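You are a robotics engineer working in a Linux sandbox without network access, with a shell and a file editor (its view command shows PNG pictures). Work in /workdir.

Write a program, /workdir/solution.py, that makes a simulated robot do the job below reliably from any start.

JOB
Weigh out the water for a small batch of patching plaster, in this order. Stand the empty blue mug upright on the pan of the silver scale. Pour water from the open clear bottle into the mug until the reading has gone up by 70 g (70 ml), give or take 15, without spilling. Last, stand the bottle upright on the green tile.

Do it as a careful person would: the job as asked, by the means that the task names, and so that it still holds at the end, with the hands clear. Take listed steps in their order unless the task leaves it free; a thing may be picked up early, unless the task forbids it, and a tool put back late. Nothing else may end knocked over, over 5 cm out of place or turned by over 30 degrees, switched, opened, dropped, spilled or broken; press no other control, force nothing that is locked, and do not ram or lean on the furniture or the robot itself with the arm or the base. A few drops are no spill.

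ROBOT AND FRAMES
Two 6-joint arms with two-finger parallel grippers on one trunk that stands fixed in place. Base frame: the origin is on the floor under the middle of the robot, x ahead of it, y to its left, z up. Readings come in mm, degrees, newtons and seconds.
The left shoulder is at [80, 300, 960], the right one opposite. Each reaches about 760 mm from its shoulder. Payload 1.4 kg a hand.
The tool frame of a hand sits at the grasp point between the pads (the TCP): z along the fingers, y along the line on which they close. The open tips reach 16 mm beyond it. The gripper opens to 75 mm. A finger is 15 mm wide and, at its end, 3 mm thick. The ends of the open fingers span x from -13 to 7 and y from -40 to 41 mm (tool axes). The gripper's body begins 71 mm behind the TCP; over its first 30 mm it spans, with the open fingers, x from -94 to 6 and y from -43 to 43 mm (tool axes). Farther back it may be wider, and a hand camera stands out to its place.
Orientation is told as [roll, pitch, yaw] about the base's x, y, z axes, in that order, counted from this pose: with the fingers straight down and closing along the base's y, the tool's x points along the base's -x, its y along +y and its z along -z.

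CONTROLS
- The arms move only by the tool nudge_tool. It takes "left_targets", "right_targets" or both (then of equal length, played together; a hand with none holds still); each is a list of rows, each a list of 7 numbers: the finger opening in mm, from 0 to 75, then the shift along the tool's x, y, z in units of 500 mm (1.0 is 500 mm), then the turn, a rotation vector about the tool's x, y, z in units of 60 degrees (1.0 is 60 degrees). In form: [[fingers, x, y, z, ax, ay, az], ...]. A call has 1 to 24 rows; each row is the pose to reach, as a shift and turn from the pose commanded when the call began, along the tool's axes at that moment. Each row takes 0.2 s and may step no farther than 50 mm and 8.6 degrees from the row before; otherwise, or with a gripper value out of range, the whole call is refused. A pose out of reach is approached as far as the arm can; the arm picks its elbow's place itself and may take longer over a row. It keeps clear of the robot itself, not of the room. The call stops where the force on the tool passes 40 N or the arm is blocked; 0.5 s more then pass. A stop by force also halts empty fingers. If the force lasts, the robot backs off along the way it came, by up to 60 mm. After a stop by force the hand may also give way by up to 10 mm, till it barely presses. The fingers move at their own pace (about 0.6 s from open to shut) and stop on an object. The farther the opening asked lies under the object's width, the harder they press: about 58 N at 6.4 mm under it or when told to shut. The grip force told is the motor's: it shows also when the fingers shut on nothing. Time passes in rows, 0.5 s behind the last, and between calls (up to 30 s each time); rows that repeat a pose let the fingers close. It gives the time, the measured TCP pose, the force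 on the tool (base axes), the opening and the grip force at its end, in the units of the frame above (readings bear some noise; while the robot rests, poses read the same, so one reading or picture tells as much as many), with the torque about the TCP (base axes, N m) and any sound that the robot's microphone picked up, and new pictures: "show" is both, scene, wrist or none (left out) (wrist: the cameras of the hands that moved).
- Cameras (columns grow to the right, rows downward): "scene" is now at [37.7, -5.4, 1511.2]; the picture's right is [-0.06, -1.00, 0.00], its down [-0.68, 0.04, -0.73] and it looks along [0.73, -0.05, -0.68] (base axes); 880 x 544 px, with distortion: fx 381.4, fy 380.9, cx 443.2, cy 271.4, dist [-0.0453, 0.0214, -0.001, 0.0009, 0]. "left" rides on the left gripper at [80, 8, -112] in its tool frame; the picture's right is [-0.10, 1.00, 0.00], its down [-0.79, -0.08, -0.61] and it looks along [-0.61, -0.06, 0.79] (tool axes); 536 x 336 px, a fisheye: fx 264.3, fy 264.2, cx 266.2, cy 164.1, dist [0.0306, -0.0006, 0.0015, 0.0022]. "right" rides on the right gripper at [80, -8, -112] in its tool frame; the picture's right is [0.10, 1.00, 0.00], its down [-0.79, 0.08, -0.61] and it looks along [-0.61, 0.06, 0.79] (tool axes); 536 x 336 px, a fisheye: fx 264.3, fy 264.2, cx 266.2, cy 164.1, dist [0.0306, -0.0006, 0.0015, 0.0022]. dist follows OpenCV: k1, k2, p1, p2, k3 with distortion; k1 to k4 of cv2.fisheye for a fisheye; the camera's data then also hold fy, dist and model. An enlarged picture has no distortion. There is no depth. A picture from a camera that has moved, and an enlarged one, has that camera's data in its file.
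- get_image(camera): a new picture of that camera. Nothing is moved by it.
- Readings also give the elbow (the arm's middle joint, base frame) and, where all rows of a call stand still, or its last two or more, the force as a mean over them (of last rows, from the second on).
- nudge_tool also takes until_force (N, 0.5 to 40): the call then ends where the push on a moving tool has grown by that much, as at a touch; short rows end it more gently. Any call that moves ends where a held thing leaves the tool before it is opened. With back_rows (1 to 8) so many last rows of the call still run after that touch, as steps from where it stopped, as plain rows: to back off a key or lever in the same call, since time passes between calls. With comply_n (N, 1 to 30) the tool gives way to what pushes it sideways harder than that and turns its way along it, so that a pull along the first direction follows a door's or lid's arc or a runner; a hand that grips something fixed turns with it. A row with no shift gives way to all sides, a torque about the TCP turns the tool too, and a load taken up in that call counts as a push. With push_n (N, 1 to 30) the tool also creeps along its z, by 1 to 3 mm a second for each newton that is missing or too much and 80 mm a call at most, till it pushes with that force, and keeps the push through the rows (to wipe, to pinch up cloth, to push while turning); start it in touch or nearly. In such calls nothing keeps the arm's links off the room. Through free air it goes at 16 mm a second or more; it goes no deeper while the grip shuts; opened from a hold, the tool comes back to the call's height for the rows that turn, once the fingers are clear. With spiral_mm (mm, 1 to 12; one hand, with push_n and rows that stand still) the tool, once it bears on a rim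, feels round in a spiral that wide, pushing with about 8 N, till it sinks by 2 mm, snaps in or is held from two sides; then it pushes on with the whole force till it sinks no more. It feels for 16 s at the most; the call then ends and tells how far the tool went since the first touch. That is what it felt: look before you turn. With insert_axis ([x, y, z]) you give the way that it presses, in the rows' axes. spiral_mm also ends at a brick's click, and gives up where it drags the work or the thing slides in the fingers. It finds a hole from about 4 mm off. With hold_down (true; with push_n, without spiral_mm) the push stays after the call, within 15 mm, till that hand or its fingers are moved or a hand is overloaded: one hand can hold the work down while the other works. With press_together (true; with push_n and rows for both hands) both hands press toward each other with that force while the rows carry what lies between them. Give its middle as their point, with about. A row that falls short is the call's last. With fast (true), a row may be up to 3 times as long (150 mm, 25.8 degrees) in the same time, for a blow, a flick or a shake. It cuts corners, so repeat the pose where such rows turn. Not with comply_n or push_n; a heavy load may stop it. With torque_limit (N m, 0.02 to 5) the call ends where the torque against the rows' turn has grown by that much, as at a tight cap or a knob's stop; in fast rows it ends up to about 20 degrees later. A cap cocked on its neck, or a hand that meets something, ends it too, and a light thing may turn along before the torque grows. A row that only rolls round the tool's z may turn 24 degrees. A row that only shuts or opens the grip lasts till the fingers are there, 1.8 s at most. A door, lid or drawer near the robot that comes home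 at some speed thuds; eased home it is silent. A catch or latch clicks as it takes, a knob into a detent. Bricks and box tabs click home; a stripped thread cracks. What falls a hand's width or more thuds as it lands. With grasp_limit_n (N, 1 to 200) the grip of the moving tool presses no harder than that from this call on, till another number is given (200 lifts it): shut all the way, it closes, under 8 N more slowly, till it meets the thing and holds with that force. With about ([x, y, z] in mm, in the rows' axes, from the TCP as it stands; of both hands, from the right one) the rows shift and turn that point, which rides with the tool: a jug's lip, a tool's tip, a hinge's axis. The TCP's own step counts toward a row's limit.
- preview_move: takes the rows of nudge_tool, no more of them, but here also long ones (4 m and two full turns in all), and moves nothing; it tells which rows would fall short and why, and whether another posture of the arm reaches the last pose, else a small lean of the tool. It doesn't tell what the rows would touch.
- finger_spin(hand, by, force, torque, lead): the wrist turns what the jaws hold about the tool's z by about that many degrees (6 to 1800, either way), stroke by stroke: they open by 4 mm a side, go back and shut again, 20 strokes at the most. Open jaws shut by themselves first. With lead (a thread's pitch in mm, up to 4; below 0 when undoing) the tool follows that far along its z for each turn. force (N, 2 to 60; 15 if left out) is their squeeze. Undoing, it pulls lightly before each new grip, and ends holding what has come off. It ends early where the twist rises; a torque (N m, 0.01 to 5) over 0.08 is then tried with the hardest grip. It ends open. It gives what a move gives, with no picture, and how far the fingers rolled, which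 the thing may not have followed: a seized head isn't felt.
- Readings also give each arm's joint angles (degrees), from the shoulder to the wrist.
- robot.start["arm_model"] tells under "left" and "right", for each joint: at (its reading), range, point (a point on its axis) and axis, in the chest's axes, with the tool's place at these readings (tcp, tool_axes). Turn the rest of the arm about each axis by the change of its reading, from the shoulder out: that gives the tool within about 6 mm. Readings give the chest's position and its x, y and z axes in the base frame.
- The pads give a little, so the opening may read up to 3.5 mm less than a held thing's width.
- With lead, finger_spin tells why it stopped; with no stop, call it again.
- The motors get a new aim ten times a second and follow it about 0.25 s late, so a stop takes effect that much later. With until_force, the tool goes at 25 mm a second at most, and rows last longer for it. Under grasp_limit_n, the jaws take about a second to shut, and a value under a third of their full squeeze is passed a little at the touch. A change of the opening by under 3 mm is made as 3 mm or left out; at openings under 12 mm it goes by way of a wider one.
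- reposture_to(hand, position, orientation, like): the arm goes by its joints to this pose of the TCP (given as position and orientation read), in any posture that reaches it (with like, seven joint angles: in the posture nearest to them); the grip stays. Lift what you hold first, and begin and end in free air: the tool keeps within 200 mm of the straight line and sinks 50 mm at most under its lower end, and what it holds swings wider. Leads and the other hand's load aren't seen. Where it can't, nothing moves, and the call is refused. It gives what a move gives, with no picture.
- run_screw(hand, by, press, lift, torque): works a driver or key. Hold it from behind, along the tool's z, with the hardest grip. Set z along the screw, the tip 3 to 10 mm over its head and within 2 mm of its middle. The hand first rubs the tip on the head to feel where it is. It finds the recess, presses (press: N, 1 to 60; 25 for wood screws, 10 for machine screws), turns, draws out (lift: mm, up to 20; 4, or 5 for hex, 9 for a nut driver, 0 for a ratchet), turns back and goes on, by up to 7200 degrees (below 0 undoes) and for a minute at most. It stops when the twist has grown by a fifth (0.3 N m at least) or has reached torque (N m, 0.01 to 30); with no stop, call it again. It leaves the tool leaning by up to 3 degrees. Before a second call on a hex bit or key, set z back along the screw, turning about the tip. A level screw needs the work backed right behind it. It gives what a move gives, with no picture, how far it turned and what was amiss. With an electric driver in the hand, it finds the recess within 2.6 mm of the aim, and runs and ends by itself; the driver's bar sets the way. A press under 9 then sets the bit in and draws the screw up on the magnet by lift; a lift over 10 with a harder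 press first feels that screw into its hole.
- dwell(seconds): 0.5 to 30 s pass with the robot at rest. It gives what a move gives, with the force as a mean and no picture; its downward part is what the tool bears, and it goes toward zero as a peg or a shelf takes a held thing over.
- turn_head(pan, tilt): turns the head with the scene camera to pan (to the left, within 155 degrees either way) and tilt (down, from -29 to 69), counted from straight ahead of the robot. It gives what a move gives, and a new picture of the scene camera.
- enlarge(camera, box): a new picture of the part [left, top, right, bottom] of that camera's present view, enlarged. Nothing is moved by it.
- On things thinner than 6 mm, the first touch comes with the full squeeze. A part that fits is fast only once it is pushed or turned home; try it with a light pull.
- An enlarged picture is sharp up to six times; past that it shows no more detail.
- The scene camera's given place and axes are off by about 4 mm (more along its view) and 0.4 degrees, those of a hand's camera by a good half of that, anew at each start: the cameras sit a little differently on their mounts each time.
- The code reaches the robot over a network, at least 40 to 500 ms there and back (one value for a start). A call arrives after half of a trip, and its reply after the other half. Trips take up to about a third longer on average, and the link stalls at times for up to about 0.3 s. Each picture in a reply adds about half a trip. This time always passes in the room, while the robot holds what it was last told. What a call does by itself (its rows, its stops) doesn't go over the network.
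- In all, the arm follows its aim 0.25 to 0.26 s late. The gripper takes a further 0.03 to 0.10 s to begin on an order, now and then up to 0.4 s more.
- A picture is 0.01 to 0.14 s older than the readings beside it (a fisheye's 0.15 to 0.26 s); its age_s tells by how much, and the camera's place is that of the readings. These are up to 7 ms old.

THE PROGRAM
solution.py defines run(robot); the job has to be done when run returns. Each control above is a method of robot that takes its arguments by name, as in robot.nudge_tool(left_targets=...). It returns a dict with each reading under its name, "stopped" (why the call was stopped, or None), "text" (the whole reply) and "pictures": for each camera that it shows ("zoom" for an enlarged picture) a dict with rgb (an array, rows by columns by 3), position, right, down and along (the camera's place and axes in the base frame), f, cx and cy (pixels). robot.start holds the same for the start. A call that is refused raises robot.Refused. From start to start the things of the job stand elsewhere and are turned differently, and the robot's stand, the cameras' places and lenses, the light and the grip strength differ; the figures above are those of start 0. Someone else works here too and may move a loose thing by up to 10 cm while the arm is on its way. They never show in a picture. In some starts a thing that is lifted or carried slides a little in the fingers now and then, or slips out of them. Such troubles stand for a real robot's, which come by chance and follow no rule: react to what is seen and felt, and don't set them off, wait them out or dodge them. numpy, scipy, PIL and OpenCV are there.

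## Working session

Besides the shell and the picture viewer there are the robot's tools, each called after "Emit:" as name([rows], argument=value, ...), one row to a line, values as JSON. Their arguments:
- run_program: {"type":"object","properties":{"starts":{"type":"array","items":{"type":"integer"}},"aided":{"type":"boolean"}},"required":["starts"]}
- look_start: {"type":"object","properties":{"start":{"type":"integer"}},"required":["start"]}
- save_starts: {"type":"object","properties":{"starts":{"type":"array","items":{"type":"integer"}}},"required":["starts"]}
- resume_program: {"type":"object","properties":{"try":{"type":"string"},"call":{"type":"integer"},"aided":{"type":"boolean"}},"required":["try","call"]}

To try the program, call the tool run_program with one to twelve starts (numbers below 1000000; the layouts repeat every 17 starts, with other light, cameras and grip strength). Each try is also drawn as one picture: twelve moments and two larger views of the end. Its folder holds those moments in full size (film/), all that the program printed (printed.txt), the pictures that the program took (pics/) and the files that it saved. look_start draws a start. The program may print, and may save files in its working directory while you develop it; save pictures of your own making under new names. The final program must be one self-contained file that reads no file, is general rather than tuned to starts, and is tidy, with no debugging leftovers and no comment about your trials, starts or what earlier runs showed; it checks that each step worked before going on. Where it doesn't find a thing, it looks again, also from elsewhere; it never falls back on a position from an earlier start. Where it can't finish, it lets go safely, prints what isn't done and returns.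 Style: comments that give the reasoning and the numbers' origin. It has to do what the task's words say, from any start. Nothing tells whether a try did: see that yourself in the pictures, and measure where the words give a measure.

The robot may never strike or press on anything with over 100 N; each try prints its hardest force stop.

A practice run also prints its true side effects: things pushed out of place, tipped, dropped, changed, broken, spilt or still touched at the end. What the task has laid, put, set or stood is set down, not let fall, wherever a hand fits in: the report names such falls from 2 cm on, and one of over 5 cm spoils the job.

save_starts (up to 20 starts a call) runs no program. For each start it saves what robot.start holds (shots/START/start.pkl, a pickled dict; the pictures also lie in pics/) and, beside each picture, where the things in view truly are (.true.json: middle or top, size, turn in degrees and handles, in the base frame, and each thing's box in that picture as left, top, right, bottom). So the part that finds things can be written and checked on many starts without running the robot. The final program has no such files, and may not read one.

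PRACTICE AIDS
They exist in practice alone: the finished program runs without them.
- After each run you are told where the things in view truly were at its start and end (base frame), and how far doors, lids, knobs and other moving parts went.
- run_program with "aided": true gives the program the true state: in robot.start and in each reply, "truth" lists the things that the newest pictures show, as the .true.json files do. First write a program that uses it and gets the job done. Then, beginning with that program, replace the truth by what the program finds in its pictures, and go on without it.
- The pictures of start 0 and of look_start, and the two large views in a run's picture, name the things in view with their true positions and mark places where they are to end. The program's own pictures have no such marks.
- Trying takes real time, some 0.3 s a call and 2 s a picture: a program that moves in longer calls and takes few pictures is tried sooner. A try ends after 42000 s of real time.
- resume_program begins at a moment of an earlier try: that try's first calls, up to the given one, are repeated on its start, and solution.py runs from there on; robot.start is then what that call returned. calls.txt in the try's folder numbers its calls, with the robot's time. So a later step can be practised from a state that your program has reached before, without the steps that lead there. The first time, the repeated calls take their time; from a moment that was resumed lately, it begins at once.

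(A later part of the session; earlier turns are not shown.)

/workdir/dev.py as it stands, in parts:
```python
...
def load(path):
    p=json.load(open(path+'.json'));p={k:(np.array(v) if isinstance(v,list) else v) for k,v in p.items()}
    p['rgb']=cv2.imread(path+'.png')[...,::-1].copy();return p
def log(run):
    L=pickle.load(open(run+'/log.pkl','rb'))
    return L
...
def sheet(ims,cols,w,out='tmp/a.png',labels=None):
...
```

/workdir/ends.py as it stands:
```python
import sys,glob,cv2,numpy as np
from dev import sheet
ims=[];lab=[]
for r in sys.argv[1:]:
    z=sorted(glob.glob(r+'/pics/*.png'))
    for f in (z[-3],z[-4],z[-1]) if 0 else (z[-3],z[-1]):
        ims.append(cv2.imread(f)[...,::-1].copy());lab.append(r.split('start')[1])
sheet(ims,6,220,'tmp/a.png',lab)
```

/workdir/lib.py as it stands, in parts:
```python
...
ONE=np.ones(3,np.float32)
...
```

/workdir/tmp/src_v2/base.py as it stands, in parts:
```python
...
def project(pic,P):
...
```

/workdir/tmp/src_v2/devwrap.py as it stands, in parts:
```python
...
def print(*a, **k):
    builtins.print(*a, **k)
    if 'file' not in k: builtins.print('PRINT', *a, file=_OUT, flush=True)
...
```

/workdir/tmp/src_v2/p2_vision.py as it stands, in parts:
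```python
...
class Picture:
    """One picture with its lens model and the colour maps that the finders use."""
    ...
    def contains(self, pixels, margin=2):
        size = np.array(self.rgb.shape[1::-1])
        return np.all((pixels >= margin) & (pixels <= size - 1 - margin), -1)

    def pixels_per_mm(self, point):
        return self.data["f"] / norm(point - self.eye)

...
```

Emit:
run_program(starts=[412,413,414,415,416,417,418,419,420,421,422,423])

```text
start 412: the program ran to its end; ended at 192 s after 243 calls; force stops 0; side effects: none; picture: runs/024_start412/film.png
truly, at the start (base frame, mm): mug middle [556.0, 229.0, 942.0], turned 87.0 degrees; tint scale pan top [638.0, 14.0, 913.0], turned -90.0 degrees; water bottle middle [699.0, -151.0, 991.0], turned 20.0 degrees; wall tile middle [520.0, -176.0, 899.0], turned -90.0 degrees; water bottle cap middle [600.0, -286.0, 901.0], turned -90.0 degrees; small mixing paddle middle [597.0, -436.0, 908.0], turned -90.0 degrees; tint scale tare button middle [534.0, -41.0, 914.0], slid to -0.0 (shut 0.0, open 2.0); tint scale middle [620.0, 14.0, 904.0], turned -90.0 degrees; right worktop cabinet top drawer middle [744.0, -520.0, 774.0], slid to 0.0 (shut 0.0, open 439.0); middle worktop cabinet drawer middle [744.0, 85.0, 774.0], slid to 0.0 (shut 0.0, open 439.0); proud brass screw middle [820.0, -330.0, 948.0], slid to 0.0 (shut 0.0, open 21.0); proud black screw middle [820.0, -260.0, 948.0], slid to 0.0 (shut 0.0, open 21.0)
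truly, at the end (base frame, mm): mug middle [630.0, 20.0, 960.0], turned 67.0 degrees; tint scale pan top [638.0, 14.0, 913.0], turned -90.0 degrees; water bottle middle [520.0, -174.0, 999.0], turned 23.0 degrees; wall tile middle [520.0, -176.0, 899.0], turned -90.0 degrees; small mixing paddle middle [597.0, -436.0, 908.0], turned -90.0 degrees
truly, parts that move: tint scale tare button slides from 0 (shut) to 2 (open) mm: -0 at the start, -0 to -0 on the way, -0 at the end; right worktop cabinet top drawer slides from 0 (shut) to 439 (open) mm: 0 at the start, 0 to 0 on the way, 0 at the end; middle worktop cabinet drawer slides from 0 (shut) to 439 (open) mm: 0 at the start, 0 to 0 on the way, 0 at the end; proud brass screw slides from 0 (shut) to 21 (open) mm: 0 at the start, 0 to 0 on the way, 0 at the end; proud black screw slides from 0 (shut) to 21 (open) mm: 0 at the start, 0 to 0 on the way, 0 at the end; moisture meter switch slides from 0 (shut) to 14 (open) mm: 0 at the start, 0 to 0 on the way, 0 at the end
Looking afresh, because the mug isn't where it was seen.
Done: 69 g of water, from 300 g to 369 g.

start 413: the program ran to its end; ended at 253 s after 228 calls; force stops 0; side effects: none; picture: runs/024_start413/film.png
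truly, at the start (base frame, mm): mug middle [552.0, 299.0, 942.0], turned 65.0 degrees; tint scale pan top [573.0, 0.0, 913.0], turned -90.0 degrees; water bottle middle [579.0, -221.0, 991.0], turned 93.0 degrees; wall tile middle [423.0, -209.0, 899.0], turned -96.0 degrees; water bottle cap middle [535.0, -300.0, 901.0], turned -90.0 degrees; small mixing paddle middle [532.0, -450.0, 908.0], turned -90.0 degrees; tint scale tare button middle [469.0, -55.0, 914.0], slid to -0.0 (shut 0.0, open 2.0); tint scale middle [555.0, 0.0, 904.0], turned -90.0 degrees; proud black screw middle [720.0, -310.0, 948.0], slid to 0.0 (shut 0.0, open 21.0); proud brass screw middle [720.0, -380.0, 948.0], slid to 0.0 (shut 0.0, open 21.0); middle worktop cabinet drawer middle [644.0, 35.0, 774.0], slid to 0.0 (shut 0.0, open 439.0); filled drywall patch middle [750.0, 270.0, 901.0], turned -86.0 degrees; right worktop cabinet top drawer middle [644.0, -570.0, 774.0], slid to 0.0 (shut 0.0, open 439.0)
truly, at the end (base frame, mm): mug middle [594.0, 23.0, 960.0], turned 34.0 degrees; tint scale pan top [573.0, 0.0, 913.0], turned -90.0 degrees; water bottle middle [426.0, -211.0, 999.0], turned 98.0 degrees; wall tile middle [423.0, -209.0, 899.0], turned -96.0 degrees; small mixing paddle middle [532.0, -450.0, 908.0], turned -90.0 degrees; water bottle cap middle [535.0, -300.0, 901.0], turned -90.0 degrees
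truly, parts that move: tint scale tare button slides from 0 (shut) to 2 (open) mm: -0 at the start, -0 to -0 on the way, -0 at the end; proud black screw slides from 0 (shut) to 21 (open) mm: 0 at the start, 0 to 0 on the way, 0 at the end; proud brass screw slides from 0 (shut) to 21 (open) mm: 0 at the start, 0 to 0 on the way, 0 at the end; middle worktop cabinet drawer slides from 0 (shut) to 439 (open) mm: 0 at the start, 0 to 0 on the way, 0 at the end; right worktop cabinet top drawer slides from 0 (shut) to 439 (open) mm: 0 at the start, 0 to 0 on the way, 0 at the end; moisture meter switch slides from 0 (shut) to 14 (open) mm: 0 at the start, 0 to 0 on the way, 0 at the end; sunk screw slides from 0 (shut) to 21 (open) mm: 18.9 at the start, 18.9 to 18.9 on the way, 18.9 at the end; cordless drill direction switch slides from 0 (shut) to 14 (open) mm: 0 at the start, 0 to 0 on the way, 0 at the end
Done: 71 g of water, from 300 g to 371 g.

start 414: the program ran to its end; ended at 190 s after 241 calls; force stops 0; side effects: none; picture: runs/024_start414/film.png
truly, at the start (base frame, mm): mug middle [576.0, 235.0, 942.0], turned 153.0 degrees; tint scale pan top [585.0, 0.0, 913.0], turned -90.0 degrees; water bottle middle [556.0, -137.0, 991.0], turned 168.0 degrees; wall tile middle [432.0, -297.0, 899.0], turned -178.0 degrees; water bottle cap middle [547.0, -300.0, 901.0], turned -90.0 degrees; small mixing paddle middle [544.0, -450.0, 908.0], turned -90.0 degrees; tint scale tare button middle [481.0, -55.0, 914.0], slid to -0.0 (shut 0.0, open 2.0); tint scale middle [567.0, 0.0, 904.0], turned -90.0 degrees; proud black screw middle [720.0, -310.0, 948.0], slid to 0.0 (shut 0.0, open 21.0); proud brass screw middle [720.0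, -380.0, 948.0], slid to 0.0 (shut 0.0, open 21.0); middle worktop cabinet drawer middle [644.0, 35.0, 774.0], slid to 0.0 (shut 0.0, open 439.0); filled drywall patch middle [750.0, 270.0, 901.0], turned -86.0 degrees; right worktop cabinet top drawer middle [644.0, -570.0, 774.0], slid to 0.0 (shut 0.0, open 439.0)
truly, at the end (base frame, mm): mug middle [564.0, 25.0, 960.0], turned 126.0 degrees; tint scale pan top [585.0, 0.0, 913.0], turned -90.0 degrees; water bottle middle [430.0, -294.0, 999.0], turned 150.0 degrees; wall tile middle [432.0, -297.0, 899.0], turned -178.0 degrees; small mixing paddle middle [544.0, -450.0, 908.0], turned -90.0 degrees; water bottle cap middle [547.0, -300.0, 901.0], turned -90.0 degrees
truly, parts that move: tint scale tare button slides from 0 (shut) to 2 (open) mm: -0 at the start, -0 to -0 on the way, -0 at the end; proud black screw slides from 0 (shut) to 21 (open) mm: 0 at the start, 0 to 0 on the way, 0 at the end; proud brass screw slides from 0 (shut) to 21 (open) mm: 0 at the start, 0 to 0 on the way, 0 at the end; middle worktop cabinet drawer slides from 0 (shut) to 439 (open) mm: 0 at the start, 0 to 0 on the way, 0 at the end; right worktop cabinet top drawer slides from 0 (shut) to 439 (open) mm: 0 at the start, 0 to 0 on the way, 0 at the end; left worktop cabinet top drawer slides from 0 (shut) to 439 (open) mm: 0 at the start, 0 to 0 on the way, 0 at the end; heat gun switch slides from 0 (shut) to 14 (open) mm: 0 at the start, 0 to 0 on the way, 0 at the end; cordless drill direction switch slides from 0 (shut) to 14 (open) mm: 0 at the start, 0 to 0 on the way, 0 at the end
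Looking afresh, because the mug isn't where it was seen.
Done: 69 g of water, from 300 g to 369 g.

start 415: the program ran to its end; ended at 226 s after 250 calls; force stops 0; side effects: none; picture: runs/024_start415/film.png
truly, at the start (base frame, mm): mug middle [586.0, 342.0, 942.0], turned -21.0 degrees; tint scale pan top [576.0, 50.0, 913.0], turned -90.0 degrees; water bottle middle [629.0, -121.0, 991.0], turned -110.0 degrees; wall tile middle [414.0, -209.0, 899.0], turned 83.0 degrees; water bottle cap middle [538.0, -250.0, 901.0], turned -90.0 degrees; small mixing paddle middle [535.0, -400.0, 908.0], turned -90.0 degrees; tint scale tare button middle [472.0, -5.0, 914.0], slid to -0.0 (shut 0.0, open 2.0); tint scale middle [558.0, 50.0, 904.0], turned -90.0 degrees; right worktop cabinet top drawer middle [644.0, -520.0, 774.0], slid to 0.0 (shut 0.0, open 439.0); middle worktop cabinet drawer middle [644.0, 85.0, 774.0], slid to 0.0 (shut 0.0, open 439.0); proud brass screw middle [720.0, -330.0, 948.0], slid to 0.0 (shut 0.0, open 21.0); proud black screw middle [720.0, -260.0, 948.0], slid to 0.0 (shut 0.0, open 21.0); filled drywall patch middle [750.0, 320.0, 901.0], turned -86.0 degrees
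truly, at the end (base frame, mm): mug middle [584.0, 26.0, 960.0], turned -65.0 degrees; tint scale pan top [576.0, 50.0, 913.0], turned -90.0 degrees; water bottle middle [415.0, -209.0, 999.0], turned -113.0 degrees; wall tile middle [414.0, -209.0, 899.0], turned 83.0 degrees; small mixing paddle middle [535.0, -400.0, 908.0], turned -90.0 degrees; water bottle cap middle [538.0, -250.0, 901.0], turned -90.0 degrees
truly, parts that move: tint scale tare button slides from 0 (shut) to 2 (open) mm: -0 at the start, -0 to -0 on the way, -0 at the end; right worktop cabinet top drawer slides from 0 (shut) to 439 (open) mm: 0 at the start, 0 to 0 on the way, 0 at the end; middle worktop cabinet drawer slides from 0 (shut) to 439 (open) mm: 0 at the start, 0 to 0 on the way, 0 at the end; proud brass screw slides from 0 (shut) to 21 (open) mm: 0 at the start, 0 to 0 on the way, 0 at the end; proud black screw slides from 0 (shut) to 21 (open) mm: 0 at the start, 0 to 0 on the way, 0 at the end; left worktop cabinet top drawer slides from 0 (shut) to 439 (open) mm: 0 at the start, 0 to 0 on the way, 0 at the end; moisture meter switch slides from 0 (shut) to 14 (open) mm: 0 at the start, 0 to 0 on the way, 0 at the end; heat gun switch slides from 0 (shut) to 14 (open) mm: 0 at the start, 0 to 0 on the way, 0 at the end
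Looking afresh, because the mug isn't where it was seen.
Done: 68 g of water, from 300 g to 368 g.

start 416: the program ran to its end; ended at 258 s after 321 calls; force stops 0; side effects: mug blue tipped; picture: runs/024_start416/film.png
truly, at the start (base frame, mm): mug middle [443.0, 170.0, 942.0], turned -141.0 degrees; tint scale pan top [544.0, 0.0, 913.0], turned -90.0 degrees; water bottle middle [576.0, -259.0, 991.0], turned 174.0 degrees; wall tile middle [418.0, -147.0, 899.0], turned -176.0 degrees; small mixing paddle middle [503.0, -450.0, 908.0], turned -90.0 degrees; water bottle cap middle [506.0, -300.0, 901.0], turned -90.0 degrees; tint scale middle [526.0, 0.0, 904.0], turned -90.0 degrees; tint scale tare button middle [440.0, -55.0, 914.0], slid to -0.0 (shut 0.0, open 2.0); filled drywall patch middle [700.0, 270.0, 901.0], turned -86.0 degrees; cordless drill direction switch middle [634.0, -627.0, 927.0], slid to 0.0 (shut 0.0, open 14.0); proud brass screw middle [670.0, -380.0, 948.0], slid to 0.0 (shut 0.0, open 21.0)
truly, at the end (base frame, mm): mug middle [473.0, 186.0, 926.0], turned -174.0 degrees; tint scale pan top [544.0, 0.0, 913.0], turned -90.0 degrees; water bottle middle [576.0, -259.0, 991.0], turned 174.0 degrees; wall tile middle [418.0, -147.0, 899.0], turned -176.0 degrees; small mixing paddle middle [503.0, -450.0, 908.0], turned -90.0 degrees; water bottle cap middle [506.0, -300.0, 901.0], turned -90.0 degrees; cordless drill direction switch middle [634.0, -627.0, 927.0], slid to 0.0 (shut 0.0, open 14.0); sunk screw middle [670.0, -450.0, 929.0], slid to 18.9 (shut 0.0, open 21.0)
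truly, parts that move: tint scale tare button slides from 0 (shut) to 2 (open) mm: -0 at the start, -0 to -0 on the way, -0 at the end; cordless drill direction switch slides from 0 (shut) to 14 (open) mm: 0 at the start, 0 to 0 on the way, 0 at the end; proud brass screw slides from 0 (shut) to 21 (open) mm: 0 at the start, 0 to 0 on the way, 0 at the end; middle worktop cabinet drawer slides from 0 (shut) to 439 (open) mm: 0 at the start, 0 to 0 on the way, 0 at the end; sunk screw slides from 0 (shut) to 21 (open) mm: 18.9 at the start, 18.9 to 18.9 on the way, 18.9 at the end; proud black screw slides from 0 (shut) to 21 (open) mm: 0 at the start, 0 to 0 on the way, 0 at the end
Looking afresh, because the left arm stopped: stopped in row 11 (left hand): the held thing left the tool; the commanded pose is now the measured one.
Looking afresh, because the mug isn't to be seen standing on the worktop.
Looking afresh, because the mug isn't to be seen standing on the worktop.
Looking afresh, because the mug isn't to be seen standing on the worktop.
Looking afresh, because the mug isn't to be seen standing on the worktop.
Looking afresh, because the mug isn't to be seen standing on the worktop.
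Looking afresh, because the mug isn't to be seen standing on the worktop.
Looking afresh, because the mug isn't to be seen standing on the worktop.
Looking afresh, because the mug isn't to be seen standing on the worktop.
Looking afresh, because the mug isn't to be seen standing on the worktop.
Looking afresh, because the mug isn't to be seen standing on the worktop.
Looking afresh, because the mug isn't to be seen standing on the worktop.
Looking afresh, because the mug isn't to be seen standing on the worktop.
Looking afresh, because the mug isn't to be seen standing on the worktop.
Not done: the mug isn't on the scale.

start 417: the program ran to its end; ended at 221 s after 239 calls; force stops 0; side effects: none; picture: runs/024_start417/film.png
truly, at the start (base frame, mm): mug middle [545.0, 260.0, 942.0], turned -173.0 degrees; tint scale pan top [638.0, 112.0, 913.0], turned -90.0 degrees; water bottle middle [724.0, -185.0, 991.0], turned 88.0 degrees; wall tile middle [529.0, -53.0, 899.0], turned 170.0 degrees; small mixing paddle middle [597.0, -338.0, 908.0], turned -90.0 degrees; water bottle cap middle [600.0, -188.0, 901.0], turned -90.0 degrees; tint scale tare button middle [534.0, 57.0, 914.0], slid to -0.0 (shut 0.0, open 2.0); tint scale middle [620.0, 112.0, 904.0], turned -90.0 degrees; right worktop cabinet top drawer middle [744.0, -520.0, 774.0], slid to 0.0 (shut 0.0, open 439.0); proud brass screw middle [820.0, -330.0, 948.0], slid to 0.0 (shut 0.0, open 21.0); proud black screw middle [820.0, -260.0, 948.0], slid to 0.0 (shut 0.0, open 21.0)
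truly, at the end (base frame, mm): mug middle [607.0, 113.0, 960.0], turned 174.0 degrees; tint scale pan top [638.0, 112.0, 913.0], turned -90.0 degrees; water bottle middle [526.0, -51.0, 999.0], turned 106.0 degrees; wall tile middle [529.0, -53.0, 899.0], turned 170.0 degrees; small mixing paddle middle [597.0, -338.0, 908.0], turned -90.0 degrees
truly, parts that move: tint scale tare button slides from 0 (shut) to 2 (open) mm: -0 at the start, -0 to -0 on the way, -0 at the end; right worktop cabinet top drawer slides from 0 (shut) to 439 (open) mm: 0 at the start, 0 to 0 on the way, 0 at the end; proud brass screw slides from 0 (shut) to 21 (open) mm: 0 at the start, 0 to 0 on the way, 0 at the end; proud black screw slides from 0 (shut) to 21 (open) mm: 0 at the start, 0 to 0 on the way, 0 at the end; middle worktop cabinet drawer slides from 0 (shut) to 439 (open) mm: 0 at the start, 0 to 0 on the way, 0 at the end; moisture meter switch slides from 0 (shut) to 14 (open) mm: 0 at the start, 0 to 0 on the way, 0 at the end; cordless drill direction switch slides from 0 (shut) to 14 (open) mm: 0 at the start, 0 to 0 on the way, 0 at the end
Looking afresh, because the mug isn't where it was seen.
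Done: 72 g of water, from 300 g to 372 g.

start 418: the program ran to its end; ended at 248 s after 217 calls; force stops 0; side effects: none; picture: runs/024_start418/film.png
truly, at the start (base frame, mm): mug middle [564.0, 266.0, 942.0], turned -83.0 degrees; tint scale pan top [538.0, 0.0, 913.0], turned -90.0 degrees; water bottle middle [504.0, -151.0, 991.0], turned -141.0 degrees; wall tile middle [401.0, -257.0, 899.0], turned 87.0 degrees; water bottle cap middle [500.0, -300.0, 901.0], turned -90.0 degrees; small mixing paddle middle [497.0, -450.0, 908.0], turned -90.0 degrees; tint scale tare button middle [434.0, -55.0, 914.0], slid to -0.0 (shut 0.0, open 2.0); tint scale middle [520.0, 0.0, 904.0], turned -90.0 degrees; proud black screw middle [720.0, -360.0, 948.0], slid to 0.0 (shut 0.0, open 21.0); proud brass screw middle [720.0, -430.0, 948.0], slid to 0.0 (shut 0.0, open 21.0)
truly, at the end (base frame, mm): mug middle [535.0, -15.0, 960.0], turned -121.0 degrees; tint scale pan top [538.0, 0.0, 913.0], turned -90.0 degrees; water bottle middle [399.0, -258.0, 999.0], turned -152.0 degrees; wall tile middle [401.0, -257.0, 899.0], turned 87.0 degrees; small mixing paddle middle [497.0, -450.0, 908.0], turned -90.0 degrees; water bottle cap middle [500.0, -300.0, 901.0], turned -90.0 degrees
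truly, parts that move: tint scale tare button slides from 0 (shut) to 2 (open) mm: -0 at the start, -0 to -0 on the way, -0 at the end; proud black screw slides from 0 (shut) to 21 (open) mm: 0 at the start, 0 to 0 on the way, 0 at the end; proud brass screw slides from 0 (shut) to 21 (open) mm: 0 at the start, 0 to 0 on the way, 0 at the end; left worktop cabinet top drawer slides from 0 (shut) to 439 (open) mm: 0 at the start, 0 to 0 on the way, 0 at the end; middle worktop cabinet drawer slides from 0 (shut) to 439 (open) mm: 0 at the start, 0 to 0 on the way, 0 at the end; moisture meter switch slides from 0 (shut) to 14 (open) mm: 0 at the start, 0 to 0 on the way, 0 at the end
Done: 65 g of water, from 300 g to 365 g.

start 419: the program ran to its end; ended at 191 s after 234 calls; force stops 0; side effects: none; picture: runs/024_start419/film.png
truly, at the start (base frame, mm): mug middle [577.0, 213.0, 942.0], turned -21.0 degrees; tint scale pan top [667.0, 50.0, 913.0], turned -90.0 degrees; water bottle middle [718.0, -226.0, 991.0], turned 132.0 degrees; wall tile middle [513.0, -147.0, 899.0], turned 90.0 degrees; water bottle cap middle [629.0, -250.0, 901.0], turned -90.0 degrees; small mixing paddle middle [626.0, -400.0, 908.0], turned -90.0 degrees; tint scale tare button middle [563.0, -5.0, 914.0], slid to -0.0 (shut 0.0, open 2.0); tint scale middle [649.0, 50.0, 904.0], turned -90.0 degrees; right worktop cabinet top drawer middle [744.0, -520.0, 774.0], slid to 0.0 (shut 0.0, open 439.0); middle worktop cabinet drawer middle [744.0, 85.0, 774.0], slid to 0.0 (shut 0.0, open 439.0); proud black screw middle [820.0, -260.0, 948.0], slid to 0.0 (shut 0.0, open 21.0)
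truly, at the end (base frame, mm): mug middle [676.0, 37.0, 960.0], turned -33.0 degrees; tint scale pan top [667.0, 50.0, 913.0], turned -90.0 degrees; water bottle middle [517.0, -150.0, 999.0], turned 136.0 degrees; wall tile middle [513.0, -147.0, 899.0], turned 90.0 degrees; small mixing paddle middle [626.0, -400.0, 908.0], turned -90.0 degrees
truly, parts that move: tint scale tare button slides from 0 (shut) to 2 (open) mm: -0 at the start, -0 to -0 on the way, -0 at the end; right worktop cabinet top drawer slides from 0 (shut) to 439 (open) mm: 0 at the start, 0 to 0 on the way, 0 at the end; middle worktop cabinet drawer slides from 0 (shut) to 439 (open) mm: 0 at the start, 0 to 0 on the way, 0 at the end; proud black screw slides from 0 (shut) to 21 (open) mm: 0 at the start, 0 to 0 on the way, 0 at the end; moisture meter switch slides from 0 (shut) to 14 (open) mm: 0 at the start, 0 to 0 on the way, 0 at the end; proud brass screw slides from 0 (shut) to 21 (open) mm: 0 at the start, 0 to 0 on the way, 0 at the end; sunk screw slides from 0 (shut) to 21 (open) mm: 18.9 at the start, 18.9 to 18.9 on the way, 18.9 at the end; cordless drill direction switch slides from 0 (shut) to 14 (open) mm: 0 at the start, 0 to 0 on the way, 0 at the end
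Done: 65 g of water, from 300 g to 365 g.

start 420: the program ran to its end; ended at 236 s after 233 calls; force stops 0; side effects: none; picture: runs/024_start420/film.png
truly, at the start (base frame, mm): mug middle [491.0, 394.0, 942.0], turned 137.0 degrees; tint scale pan top [538.0, 102.0, 913.0], turned -90.0 degrees; water bottle middle [563.0, -40.0, 991.0], turned 162.0 degrees; wall tile middle [432.0, -169.0, 899.0], turned -90.0 degrees; small mixing paddle middle [497.0, -348.0, 908.0], turned -90.0 degrees; water bottle cap middle [500.0, -198.0, 901.0], turned -90.0 degrees; tint scale tare button middle [434.0, 47.0, 914.0], slid to -0.0 (shut 0.0, open 2.0); left worktop cabinet top drawer middle [643.0, 700.0, 773.0], slid to 0.0 (shut 0.0, open 439.0); right worktop cabinet top drawer middle [644.0, -520.0, 774.0], slid to 0.0 (shut 0.0, open 439.0); proud brass screw middle [720.0, -330.0, 948.0], slid to 0.0 (shut 0.0, open 21.0); proud black screw middle [720.0, -260.0, 948.0], slid to 0.0 (shut 0.0, open 21.0)
truly, at the end (base frame, mm): mug middle [543.0, 124.0, 960.0], turned 103.0 degrees; tint scale pan top [538.0, 102.0, 913.0], turned -90.0 degrees; water bottle middle [431.0, -168.0, 999.0], turned 154.0 degrees; wall tile middle [432.0, -169.0, 899.0], turned -90.0 degrees; small mixing paddle middle [497.0, -348.0, 908.0], turned -90.0 degrees; water bottle cap middle [500.0, -198.0, 901.0], turned -90.0 degrees
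truly, parts that move: tint scale tare button slides from 0 (shut) to 2 (open) mm: -0 at the start, -0 to -0 on the way, -0 at the end; left worktop cabinet top drawer slides from 0 (shut) to 439 (open) mm: 0 at the start, 0 to 0 on the way, 0 at the end; right worktop cabinet top drawer slides from 0 (shut) to 439 (open) mm: 0 at the start, 0 to 0 on the way, 0 at the end; proud brass screw slides from 0 (shut) to 21 (open) mm: 0 at the start, 0 to 0 on the way, 0 at the end; proud black screw slides from 0 (shut) to 21 (open) mm: 0 at the start, 0 to 0 on the way, 0 at the end; middle worktop cabinet drawer slides from 0 (shut) to 439 (open) mm: 0 at the start, 0 to 0 on the way, 0 at the end; moisture meter switch slides from 0 (shut) to 14 (open) mm: 0 at the start, 0 to 0 on the way, 0 at the end
Done: 76 g of water, from 300 g to 376 g.

start 421: the program ran to its end; ended at 317 s after 242 calls; force stops 0; side effects: none; picture: runs/024_start421/film.png
truly, at the start (base frame, mm): mug middle [567.0, 166.0, 942.0], turned 100.0 degrees; tint scale pan top [590.0, 0.0, 913.0], turned -90.0 degrees; water bottle middle [604.0, -210.0, 991.0], turned -14.0 degrees; wall tile middle [458.0, -199.0, 899.0], turned -19.0 degrees; water bottle cap middle [552.0, -300.0, 901.0], turned -90.0 degrees; tint scale tare button middle [486.0, -55.0, 914.0], slid to -0.0 (shut 0.0, open 2.0); small mixing paddle middle [549.0, -450.0, 908.0], turned -90.0 degrees; tint scale middle [572.0, 0.0, 904.0], turned -90.0 degrees; proud black screw middle [720.0, -310.0, 948.0], slid to 0.0 (shut 0.0, open 21.0); proud brass screw middle [720.0, -380.0, 948.0], slid to 0.0 (shut 0.0, open 21.0); middle worktop cabinet drawer middle [644.0, 35.0, 774.0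], slid to 0.0 (shut 0.0, open 439.0); filled drywall patch middle [750.0, 270.0, 901.0], turned -86.0 degrees; right worktop cabinet top drawer middle [644.0, -570.0, 774.0], slid to 0.0 (shut 0.0, open 439.0)
truly, at the end (base frame, mm): mug middle [592.0, 20.0, 960.0], turned 76.0 degrees; tint scale pan top [590.0, 0.0, 913.0], turned -90.0 degrees; water bottle middle [460.0, -199.0, 999.0], turned -10.0 degrees; wall tile middle [458.0, -199.0, 899.0], turned -20.0 degrees; small mixing paddle middle [549.0, -450.0, 908.0], turned -90.0 degrees; water bottle cap middle [552.0, -300.0, 901.0], turned -90.0 degrees
truly, parts that move: tint scale tare button slides from 0 (shut) to 2 (open) mm: -0 at the start, -0 to -0 on the way, -0 at the end; proud black screw slides from 0 (shut) to 21 (open) mm: 0 at the start, 0 to 0 on the way, 0 at the end; proud brass screw slides from 0 (shut) to 21 (open) mm: 0 at the start, 0 to 0 on the way, 0 at the end; middle worktop cabinet drawer slides from 0 (shut) to 439 (open) mm: 0 at the start, 0 to 0 on the way, 0 at the end; right worktop cabinet top drawer slides from 0 (shut) to 439 (open) mm: 0 at the start, 0 to 0 on the way, 0 at the end; cordless drill direction switch slides from 0 (shut) to 14 (open) mm: 0 at the start, 0 to 0 on the way, 0 at the end; heat gun switch slides from 0 (shut) to 14 (open) mm: 0 at the start, 0 to 0 on the way, 0 at the end; sunk screw slides from 0 (shut) to 21 (open) mm: 18.9 at the start, 18.9 to 18.9 on the way, 18.9 at the end
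Looking afresh, because the mug isn't where it was seen.
Done: 73 g of water, from 300 g to 373 g.

start 422: the program ran to its end; ended at 185 s after 244 calls; force stops 0; side effects: none; picture: runs/024_start422/film.png
truly, at the start (base frame, mm): mug middle [476.0, 274.0, 942.0], turned -104.0 degrees; tint scale pan top [488.0, 6.0, 913.0], turned -90.0 degrees; water bottle middle [496.0, -135.0, 991.0], turned -99.0 degrees; wall tile middle [348.0, -215.0, 899.0], turned 102.0 degrees; small mixing paddle middle [447.0, -444.0, 908.0], turned -90.0 degrees; water bottle cap middle [450.0, -294.0, 901.0], turned -90.0 degrees; tint scale middle [470.0, 6.0, 904.0], turned -90.0 degrees; tint scale tare button middle [384.0, -49.0, 914.0], slid to -0.0 (shut 0.0, open 2.0); filled drywall patch middle [700.0, 320.0, 901.0], turned -86.0 degrees; cordless drill direction switch middle [634.0, -577.0, 927.0], slid to 0.0 (shut 0.0, open 14.0); right worktop cabinet top drawer middle [594.0, -520.0, 774.0], slid to 0.0 (shut 0.0, open 439.0); middle worktop cabinet drawer middle [594.0, 85.0, 774.0], slid to 0.0 (shut 0.0, open 439.0)
truly, at the end (base frame, mm): mug middle [487.0, -2.0, 960.0], turned -134.0 degrees; tint scale pan top [488.0, 6.0, 913.0], turned -90.0 degrees; water bottle middle [348.0, -216.0, 999.0], turned -102.0 degrees; wall tile middle [348.0, -215.0, 899.0], turned 102.0 degrees; small mixing paddle middle [447.0, -444.0, 908.0], turned -90.0 degrees; water bottle cap middle [450.0, -294.0, 901.0], turned -90.0 degrees; cordless drill direction switch middle [634.0, -577.0, 927.0], slid to 0.0 (shut 0.0, open 14.0)
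truly, parts that move: tint scale tare button slides from 0 (shut) to 2 (open) mm: -0 at the start, -0 to -0 on the way, -0 at the end; cordless drill direction switch slides from 0 (shut) to 14 (open) mm: 0 at the start, 0 to 0 on the way, 0 at the end; right worktop cabinet top drawer slides from 0 (shut) to 439 (open) mm: 0 at the start, 0 to 0 on the way, 0 at the end; middle worktop cabinet drawer slides from 0 (shut) to 439 (open) mm: 0 at the start, 0 to 0 on the way, 0 at the end; left worktop cabinet top drawer slides from 0 (shut) to 439 (open) mm: 0 at the start, 0 to 0 on the way, 0 at the end; proud black screw slides from 0 (shut) to 21 (open) mm: 0 at the start, 0 to 0 on the way, 0 at the end; moisture meter switch slides from 0 (shut) to 14 (open) mm: 0 at the start, 0 to 0 on the way, 0 at the end; proud brass screw slides from 0 (shut) to 21 (open) mm: 0 at the start, 0 to 0 on the way, 0 at the end
Done: 70 g of water, from 300 g to 370 g.

start 423: the program ran to its end; ended at 200 s after 217 calls; force stops 0; side effects: none; picture: runs/024_start423/film.png
truly, at the start (base frame, mm): mug middle [543.0, 261.0, 942.0], turned 58.0 degrees; tint scale pan top [667.0, 50.0, 913.0], turned -90.0 degrees; water bottle middle [711.0, -116.0, 991.0], turned -90.0 degrees; wall tile middle [551.0, -195.0, 899.0], turned 87.0 degrees; water bottle cap middle [629.0, -250.0, 901.0], turned -90.0 degrees; small mixing paddle middle [626.0, -400.0, 908.0], turned -90.0 degrees; tint scale tare button middle [563.0, -5.0, 914.0], slid to -0.0 (shut 0.0, open 2.0); right worktop cabinet top drawer middle [744.0, -520.0, 774.0], slid to 0.0 (shut 0.0, open 439.0); tint scale middle [649.0, 50.0, 904.0], turned -90.0 degrees; proud brass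 screw middle [820.0, -330.0, 948.0], slid to 0.0 (shut 0.0, open 21.0)
truly, at the end (base frame, mm): mug middle [674.0, 58.0, 960.0], turned 20.0 degrees; tint scale pan top [667.0, 50.0, 913.0], turned -90.0 degrees; water bottle middle [551.0, -193.0, 999.0], turned -99.0 degrees; wall tile middle [551.0, -195.0, 899.0], turned 87.0 degrees; small mixing paddle middle [626.0, -400.0, 908.0], turned -90.0 degrees
truly, parts that move: tint scale tare button slides from 0 (shut) to 2 (open) mm: -0 at the start, -0 to -0 on the way, -0 at the end; right worktop cabinet top drawer slides from 0 (shut) to 439 (open) mm: 0 at the start, 0 to 0 on the way, 0 at the end; proud brass screw slides from 0 (shut) to 21 (open) mm: 0 at the start, 0 to 0 on the way, 0 at the end; middle worktop cabinet drawer slides from 0 (shut) to 439 (open) mm: 0 at the start, 0 to 0 on the way, 0 at the end; proud black screw slides from 0 (shut) to 21 (open) mm: 0 at the start, 0 to 0 on the way, 0 at the end
Done: 68 g of water, from 300 g to 368 g.
```

```bash
cd /workdir && cmp solution.py tmp/final_v2.py && echo "solution.py is final v2"; rm -f tmp/a.png; python ends.py $(ls -d runs/024_* | grep -v 416); ls runs/024_start416 runs/024_start416/film; head -40 runs/024_start416/calls.txt | cut -c1-150
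```

```text
solution.py is final v2
runs/024_start416:
calls.txt
film
film.png
pics
printed.txt
solution.py

runs/024_start416/film:
00_0s.png
01_39s.png
02_66s.png
03_97s.png
04_121s.png
05_152s.png
06_176s.png
07_204s.png
08_216s.png
09_232s.png
10_244s.png
11_258s.png
1 4.3 s nudge_tool
2 8.6 s nudge_tool
3 10.0 s turn_head
4 10.3 s enlarge
5 10.7 s enlarge
6 12.1 s turn_head
7 12.6 s enlarge
8 17.0 s nudge_tool
9 17.2 s enlarge
10 20.1 s nudge_tool
11 21.0 s nudge_tool
12 21.3 s enlarge
13 22.7 s nudge_tool
14 23.8 s nudge_tool
15 24.0 s enlarge
16 25.8 s nudge_tool
17 26.7 s nudge_tool
18 26.9 s enlarge
19 28.2 s nudge_tool
20 29.1 s nudge_tool
21 29.3 s enlarge
22 31.7 s nudge_tool
23 33.2 s nudge_tool
24 34.7 s nudge_tool
25 35.0 s enlarge
26 35.3 s enlarge
27 35.7 s enlarge
28 37.5 s nudge_tool
29 38.6 s nudge_tool
30 38.8 s enlarge
31 42.4 s nudge_tool
32 44.3 s nudge_tool
33 46.2 s nudge_tool
34 51.7 s nudge_tool
35 52.6 s nudge_tool
36 52.9 s enlarge
37 53.3 s enlarge
38 54.7 s turn_head
39 55.2 s enlarge
40 55.7 s enlarge
```

View /workdir/runs/024_start416/film.png

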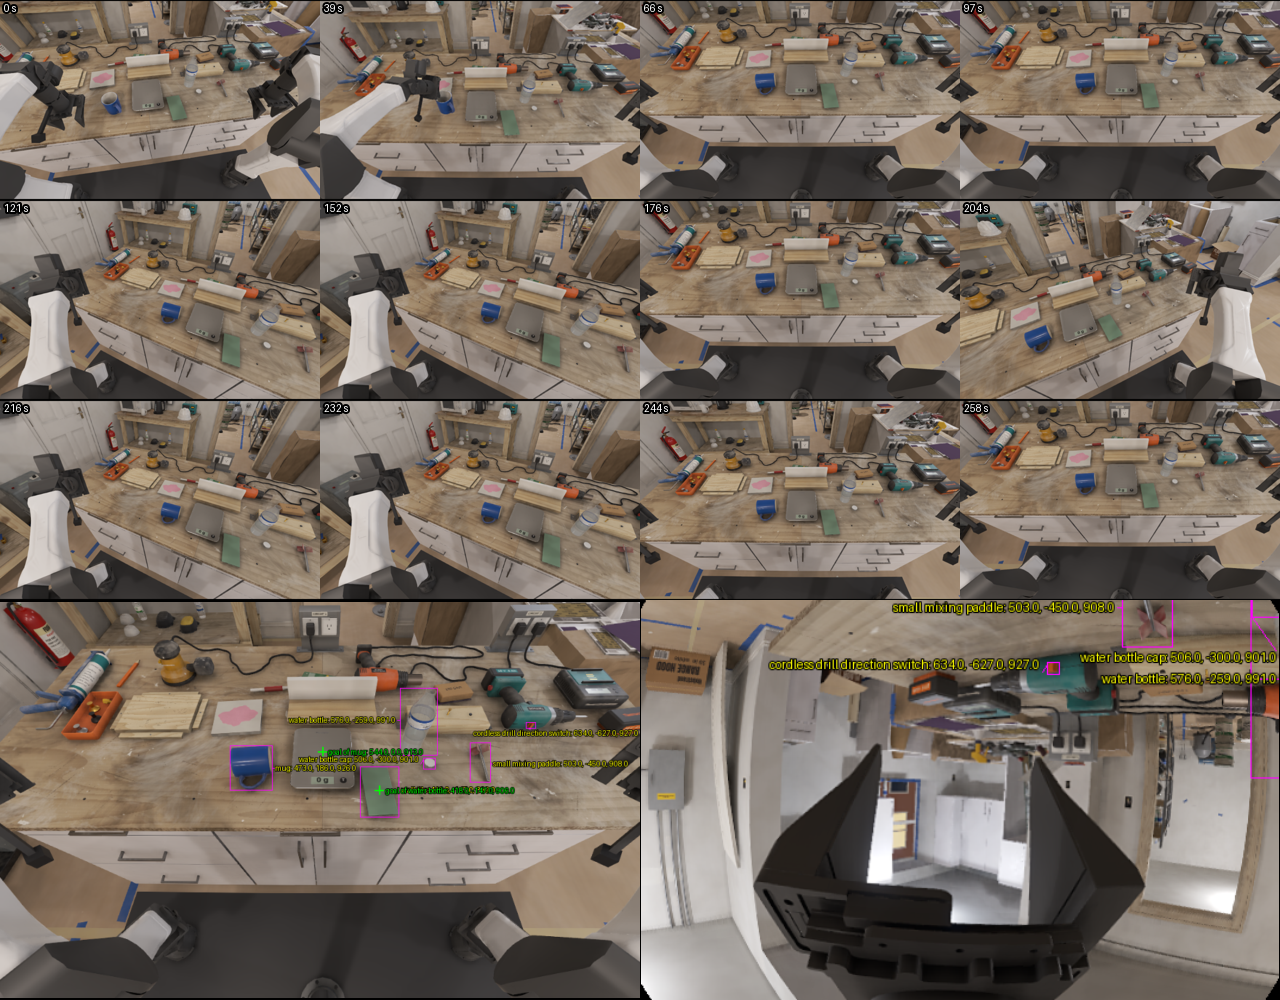

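View /workdir/tmp/a.png

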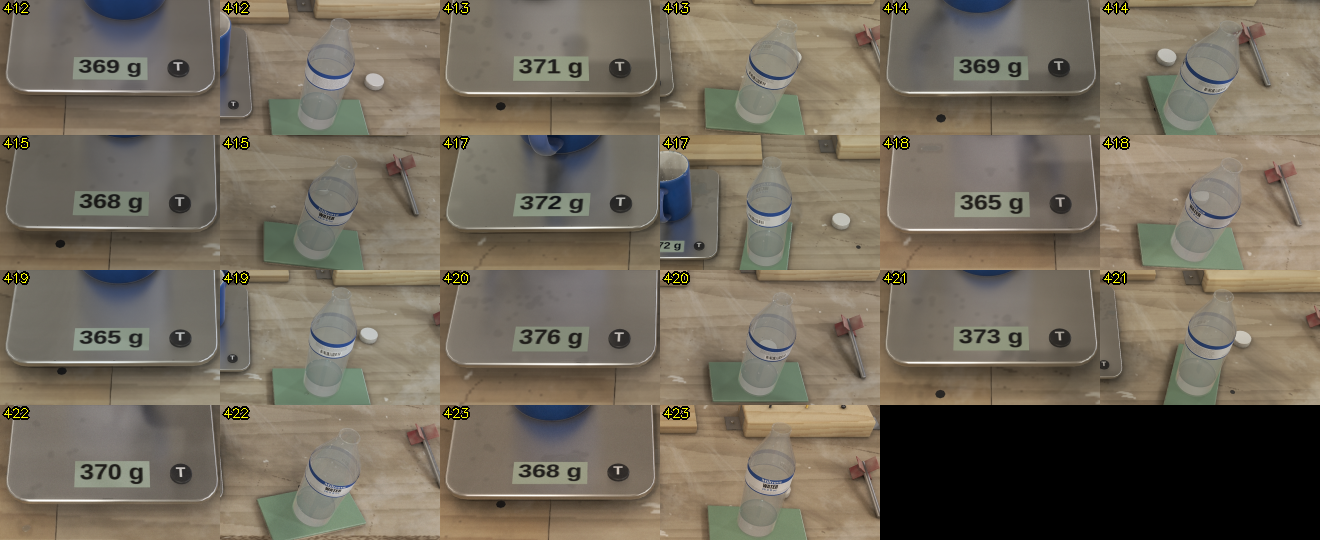

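```bash
cd /workdir && python - <<'EOF'
from lib import *
L=log('runs/020_start300')
print(L[-1]['truth']['mug'])
for l in L:
    if l['read'].get('stopped'): print(l['n'],l['tag'],l['read']['left_position'],l['truth']['mug'])
import pickle
s=pickle.load(open('shots/100/start.pkl','rb'));m=s['arm_model']['left']
for k,v in m.items(): print(k,np.round(np.array(v),2).tolist())
print(s['chest position'])
EOF
cat dev.py; sed -n 30,40p runs/020_start300/calls.txt; ls runs/024_start416/pics | sed -n 8,22p
```

```text
{'name': 'mug', 'centre': [645.0, 278.0, 926.0], 'size': [116.0, 78.0, 95.0], 'yaw': -53.0, 'tilt': 89, 'foot_top_z': [864.0, 987.0], 'handles': [[680.0, 244.0, 902.0]]}
26 next_step/place_mug/place/move [598.5, 244.1, 1054.5] {'name': 'mug', 'centre': [645.0, 278.0, 926.0], 'size': [116.0, 78.0, 95.0], 'yaw': -53.0, 'tilt': 89, 'foot_top_z': [864.0, 987.0], 'handles': [[680.0, 244.0, 902.0]]}
at [-0.34, 7.76, 0.0, 118.3, 53.66, 89.89, -0.24]
range [[-148.0, 173.0], [-88.0, 118.0], [0.0, 0.0], [2.0, 175.0], [-88.0, 88.0], [2.0, 178.0], [-118.0, 118.0]]
point [[60.0, 300.0, -40.9], [80.0, 300.1, 0.0], [80.0, 300.1, 0.0], [115.7, 300.3, 261.6], [349.0, 301.7, 165.8], [388.9, 301.9, 92.0], [349.5, 301.6, 56.5]]
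axis [[0.0, 0.0, -1.0], [-0.01, 1.0, 0.0], [0.0, 0.0, 0.0], [-0.01, 1.0, 0.0], [-0.01, 1.0, 0.0], [1.0, 0.01, 0.0], [-0.0, 0.0, 1.0]]
import json,cv2,numpy as np,pickle
def load(path):
    p=json.load(open(path+'.json'));p={k:(np.array(v) if isinstance(v,list) else v) for k,v in p.items()}
    p['rgb']=cv2.imread(path+'.png')[...,::-1].copy();return p
def log(run):
    L=pickle.load(open(run+'/log.pkl','rb'))
    return L
def pic_of(l):
    p=dict(next(iter(l['pics'].values())));p['rgb']=cv2.imdecode(p['rgb'],1);return p
def sheet(ims,cols,w,out='tmp/a.png',labels=None):
    o=[]
    for i,im in enumerate(ims):
        s=w/im.shape[1];im=cv2.resize(np.ascontiguousarray(im).astype(np.uint8),(w,int(im.shape[0]*s)),interpolation=cv2.INTER_AREA if s<1 else cv2.INTER_CUBIC)
        if labels: cv2.putText(im,str(labels[i]),(3,12),0,0.42,(0,0,0),3);cv2.putText(im,str(labels[i]),(3,12),0,0.42,(255,255,0),1)
        o.append(im)
    rows=[]
    for i in range(0,len(o),cols):
        r=o[i:i+cols];h=max(x.shape[0] for x in r);r=[np.pad(x,((0,h-x.shape[0]),(0,0),(0,0))) for x in r]
        r+=[np.zeros((h,w,3),np.uint8)]*(cols-len(r));rows.append(np.hstack(r))
    cv2.imwrite(out,np.vstack(rows)[...,::-1])
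def draw(pic,thing,pose,k=2,crop=None):
    im=cv2.resize(pic.data['rgb'],None,fx=k,fy=k,interpolation=cv2.INTER_CUBIC)
    r=thing.edges(pose.inverse()(pic.eye))
    for q in (pic.project(pose(r[:,:3]))+.5)*k-.5: cv2.circle(im,tuple((np.clip(q,-1e4,1e4)*16).round().astype(int)),16,(255,0,0),-1,cv2.LINE_AA,4)
    if crop:
        h=int(crop*pic.pixels_per_mm(pose(thing.middle))*k);c=(pic.project(pose(thing.middle))*k).astype(int);c=np.clip(c,0,im.shape[1::-1])
        im=np.pad(im,((h,h),(h,h),(0,0)))[c[1]:c[1]+2*h,c[0]:c[0]+2*h]
    return im
30 41.3 s enlarge
31 41.6 s enlarge
32 42.7 s turn_head
33 43.1 s enlarge
34 43.5 s enlarge
35 43.8 s enlarge
36 44.1 s enlarge
37 45.8 s turn_head
38 46.2 s enlarge
39 46.5 s enlarge
40 46.9 s enlarge
004_scene.png
005_zoom.json
005_zoom.png
006_zoom.json
006_zoom.png
007_scene.json
007_scene.png
008_zoom.json
008_zoom.png
010_zoom.json
010_zoom.png
014_zoom.json
014_zoom.png
018_zoom.json
018_zoom.pngTraceback (most recent call last):
    return bound(*args, **kwds)
numpy._core._exceptions._UFuncOutputCastingError: Cannot cast ufunc 'multiply' output from dtype('float64') to dtype('bool') with casting rule 'same_kind'

During handling of the above exception, another exception occurred:

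Traceback (most recent call last):
  File "<stdin>", line 8, in <module>
numpy._core._exceptions._UFuncOutputCastingError: Cannot cast ufunc 'multiply' output from dtype('float64') to dtype('bool') with casting rule 'same_kind'
```

```bash
cd /workdir && rm -f tmp/a.png && python - <<'EOF'
from lib import *
import pickle
s=pickle.load(open('shots/100/start.pkl','rb'));m=s['arm_model']['left']
print({k:v for k,v in m.items() if k not in('at','range','point','axis')}, s['chest position'],s['left_position'],s['left_orientation'])
ims=[];lab=[]
for run,c in (('runs/024_start416',[473,186,935]),('runs/020_start300',[645,278,935])):
    c=np.array(c,float);n=0
    for f in sorted(glob.glob(run+'/pics/*.png'))[14:]:
        d=load(f[:-4]);p=Picture(d,ONE)
        if p.eye[2]<1400: continue
        q=p.project(c)
        if p.contains(q,20) and (('zoom' in f and n<2) or ('scene' in f and n==2)):
            h=int(110*p.pixels_per_mm(c));q=q.astype(int)
            ims.append(np.pad(d['rgb'],((h,h),(h,h),(0,0)))[q[1]:q[1]+2*h,q[0]:q[0]+2*h]);lab.append(f[-14:]);n+=1
sheet(ims,3,330,'tmp/a.png',lab)
EOF
```

```text
{'slides': [False, False, False, False, False, False, False], 'tcp': [306.2, 301.3, -74.7], 'tool_axes': [[-1.0, -0.0017, -0.0048], [-0.0017, 1.0, -0.0019], [0.0048, -0.0019, -1.0]]} [-0.1, 0.1, 960.1] [306.4, 301.4, 885.3] [-0.1, -0.3, 0.1]
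```

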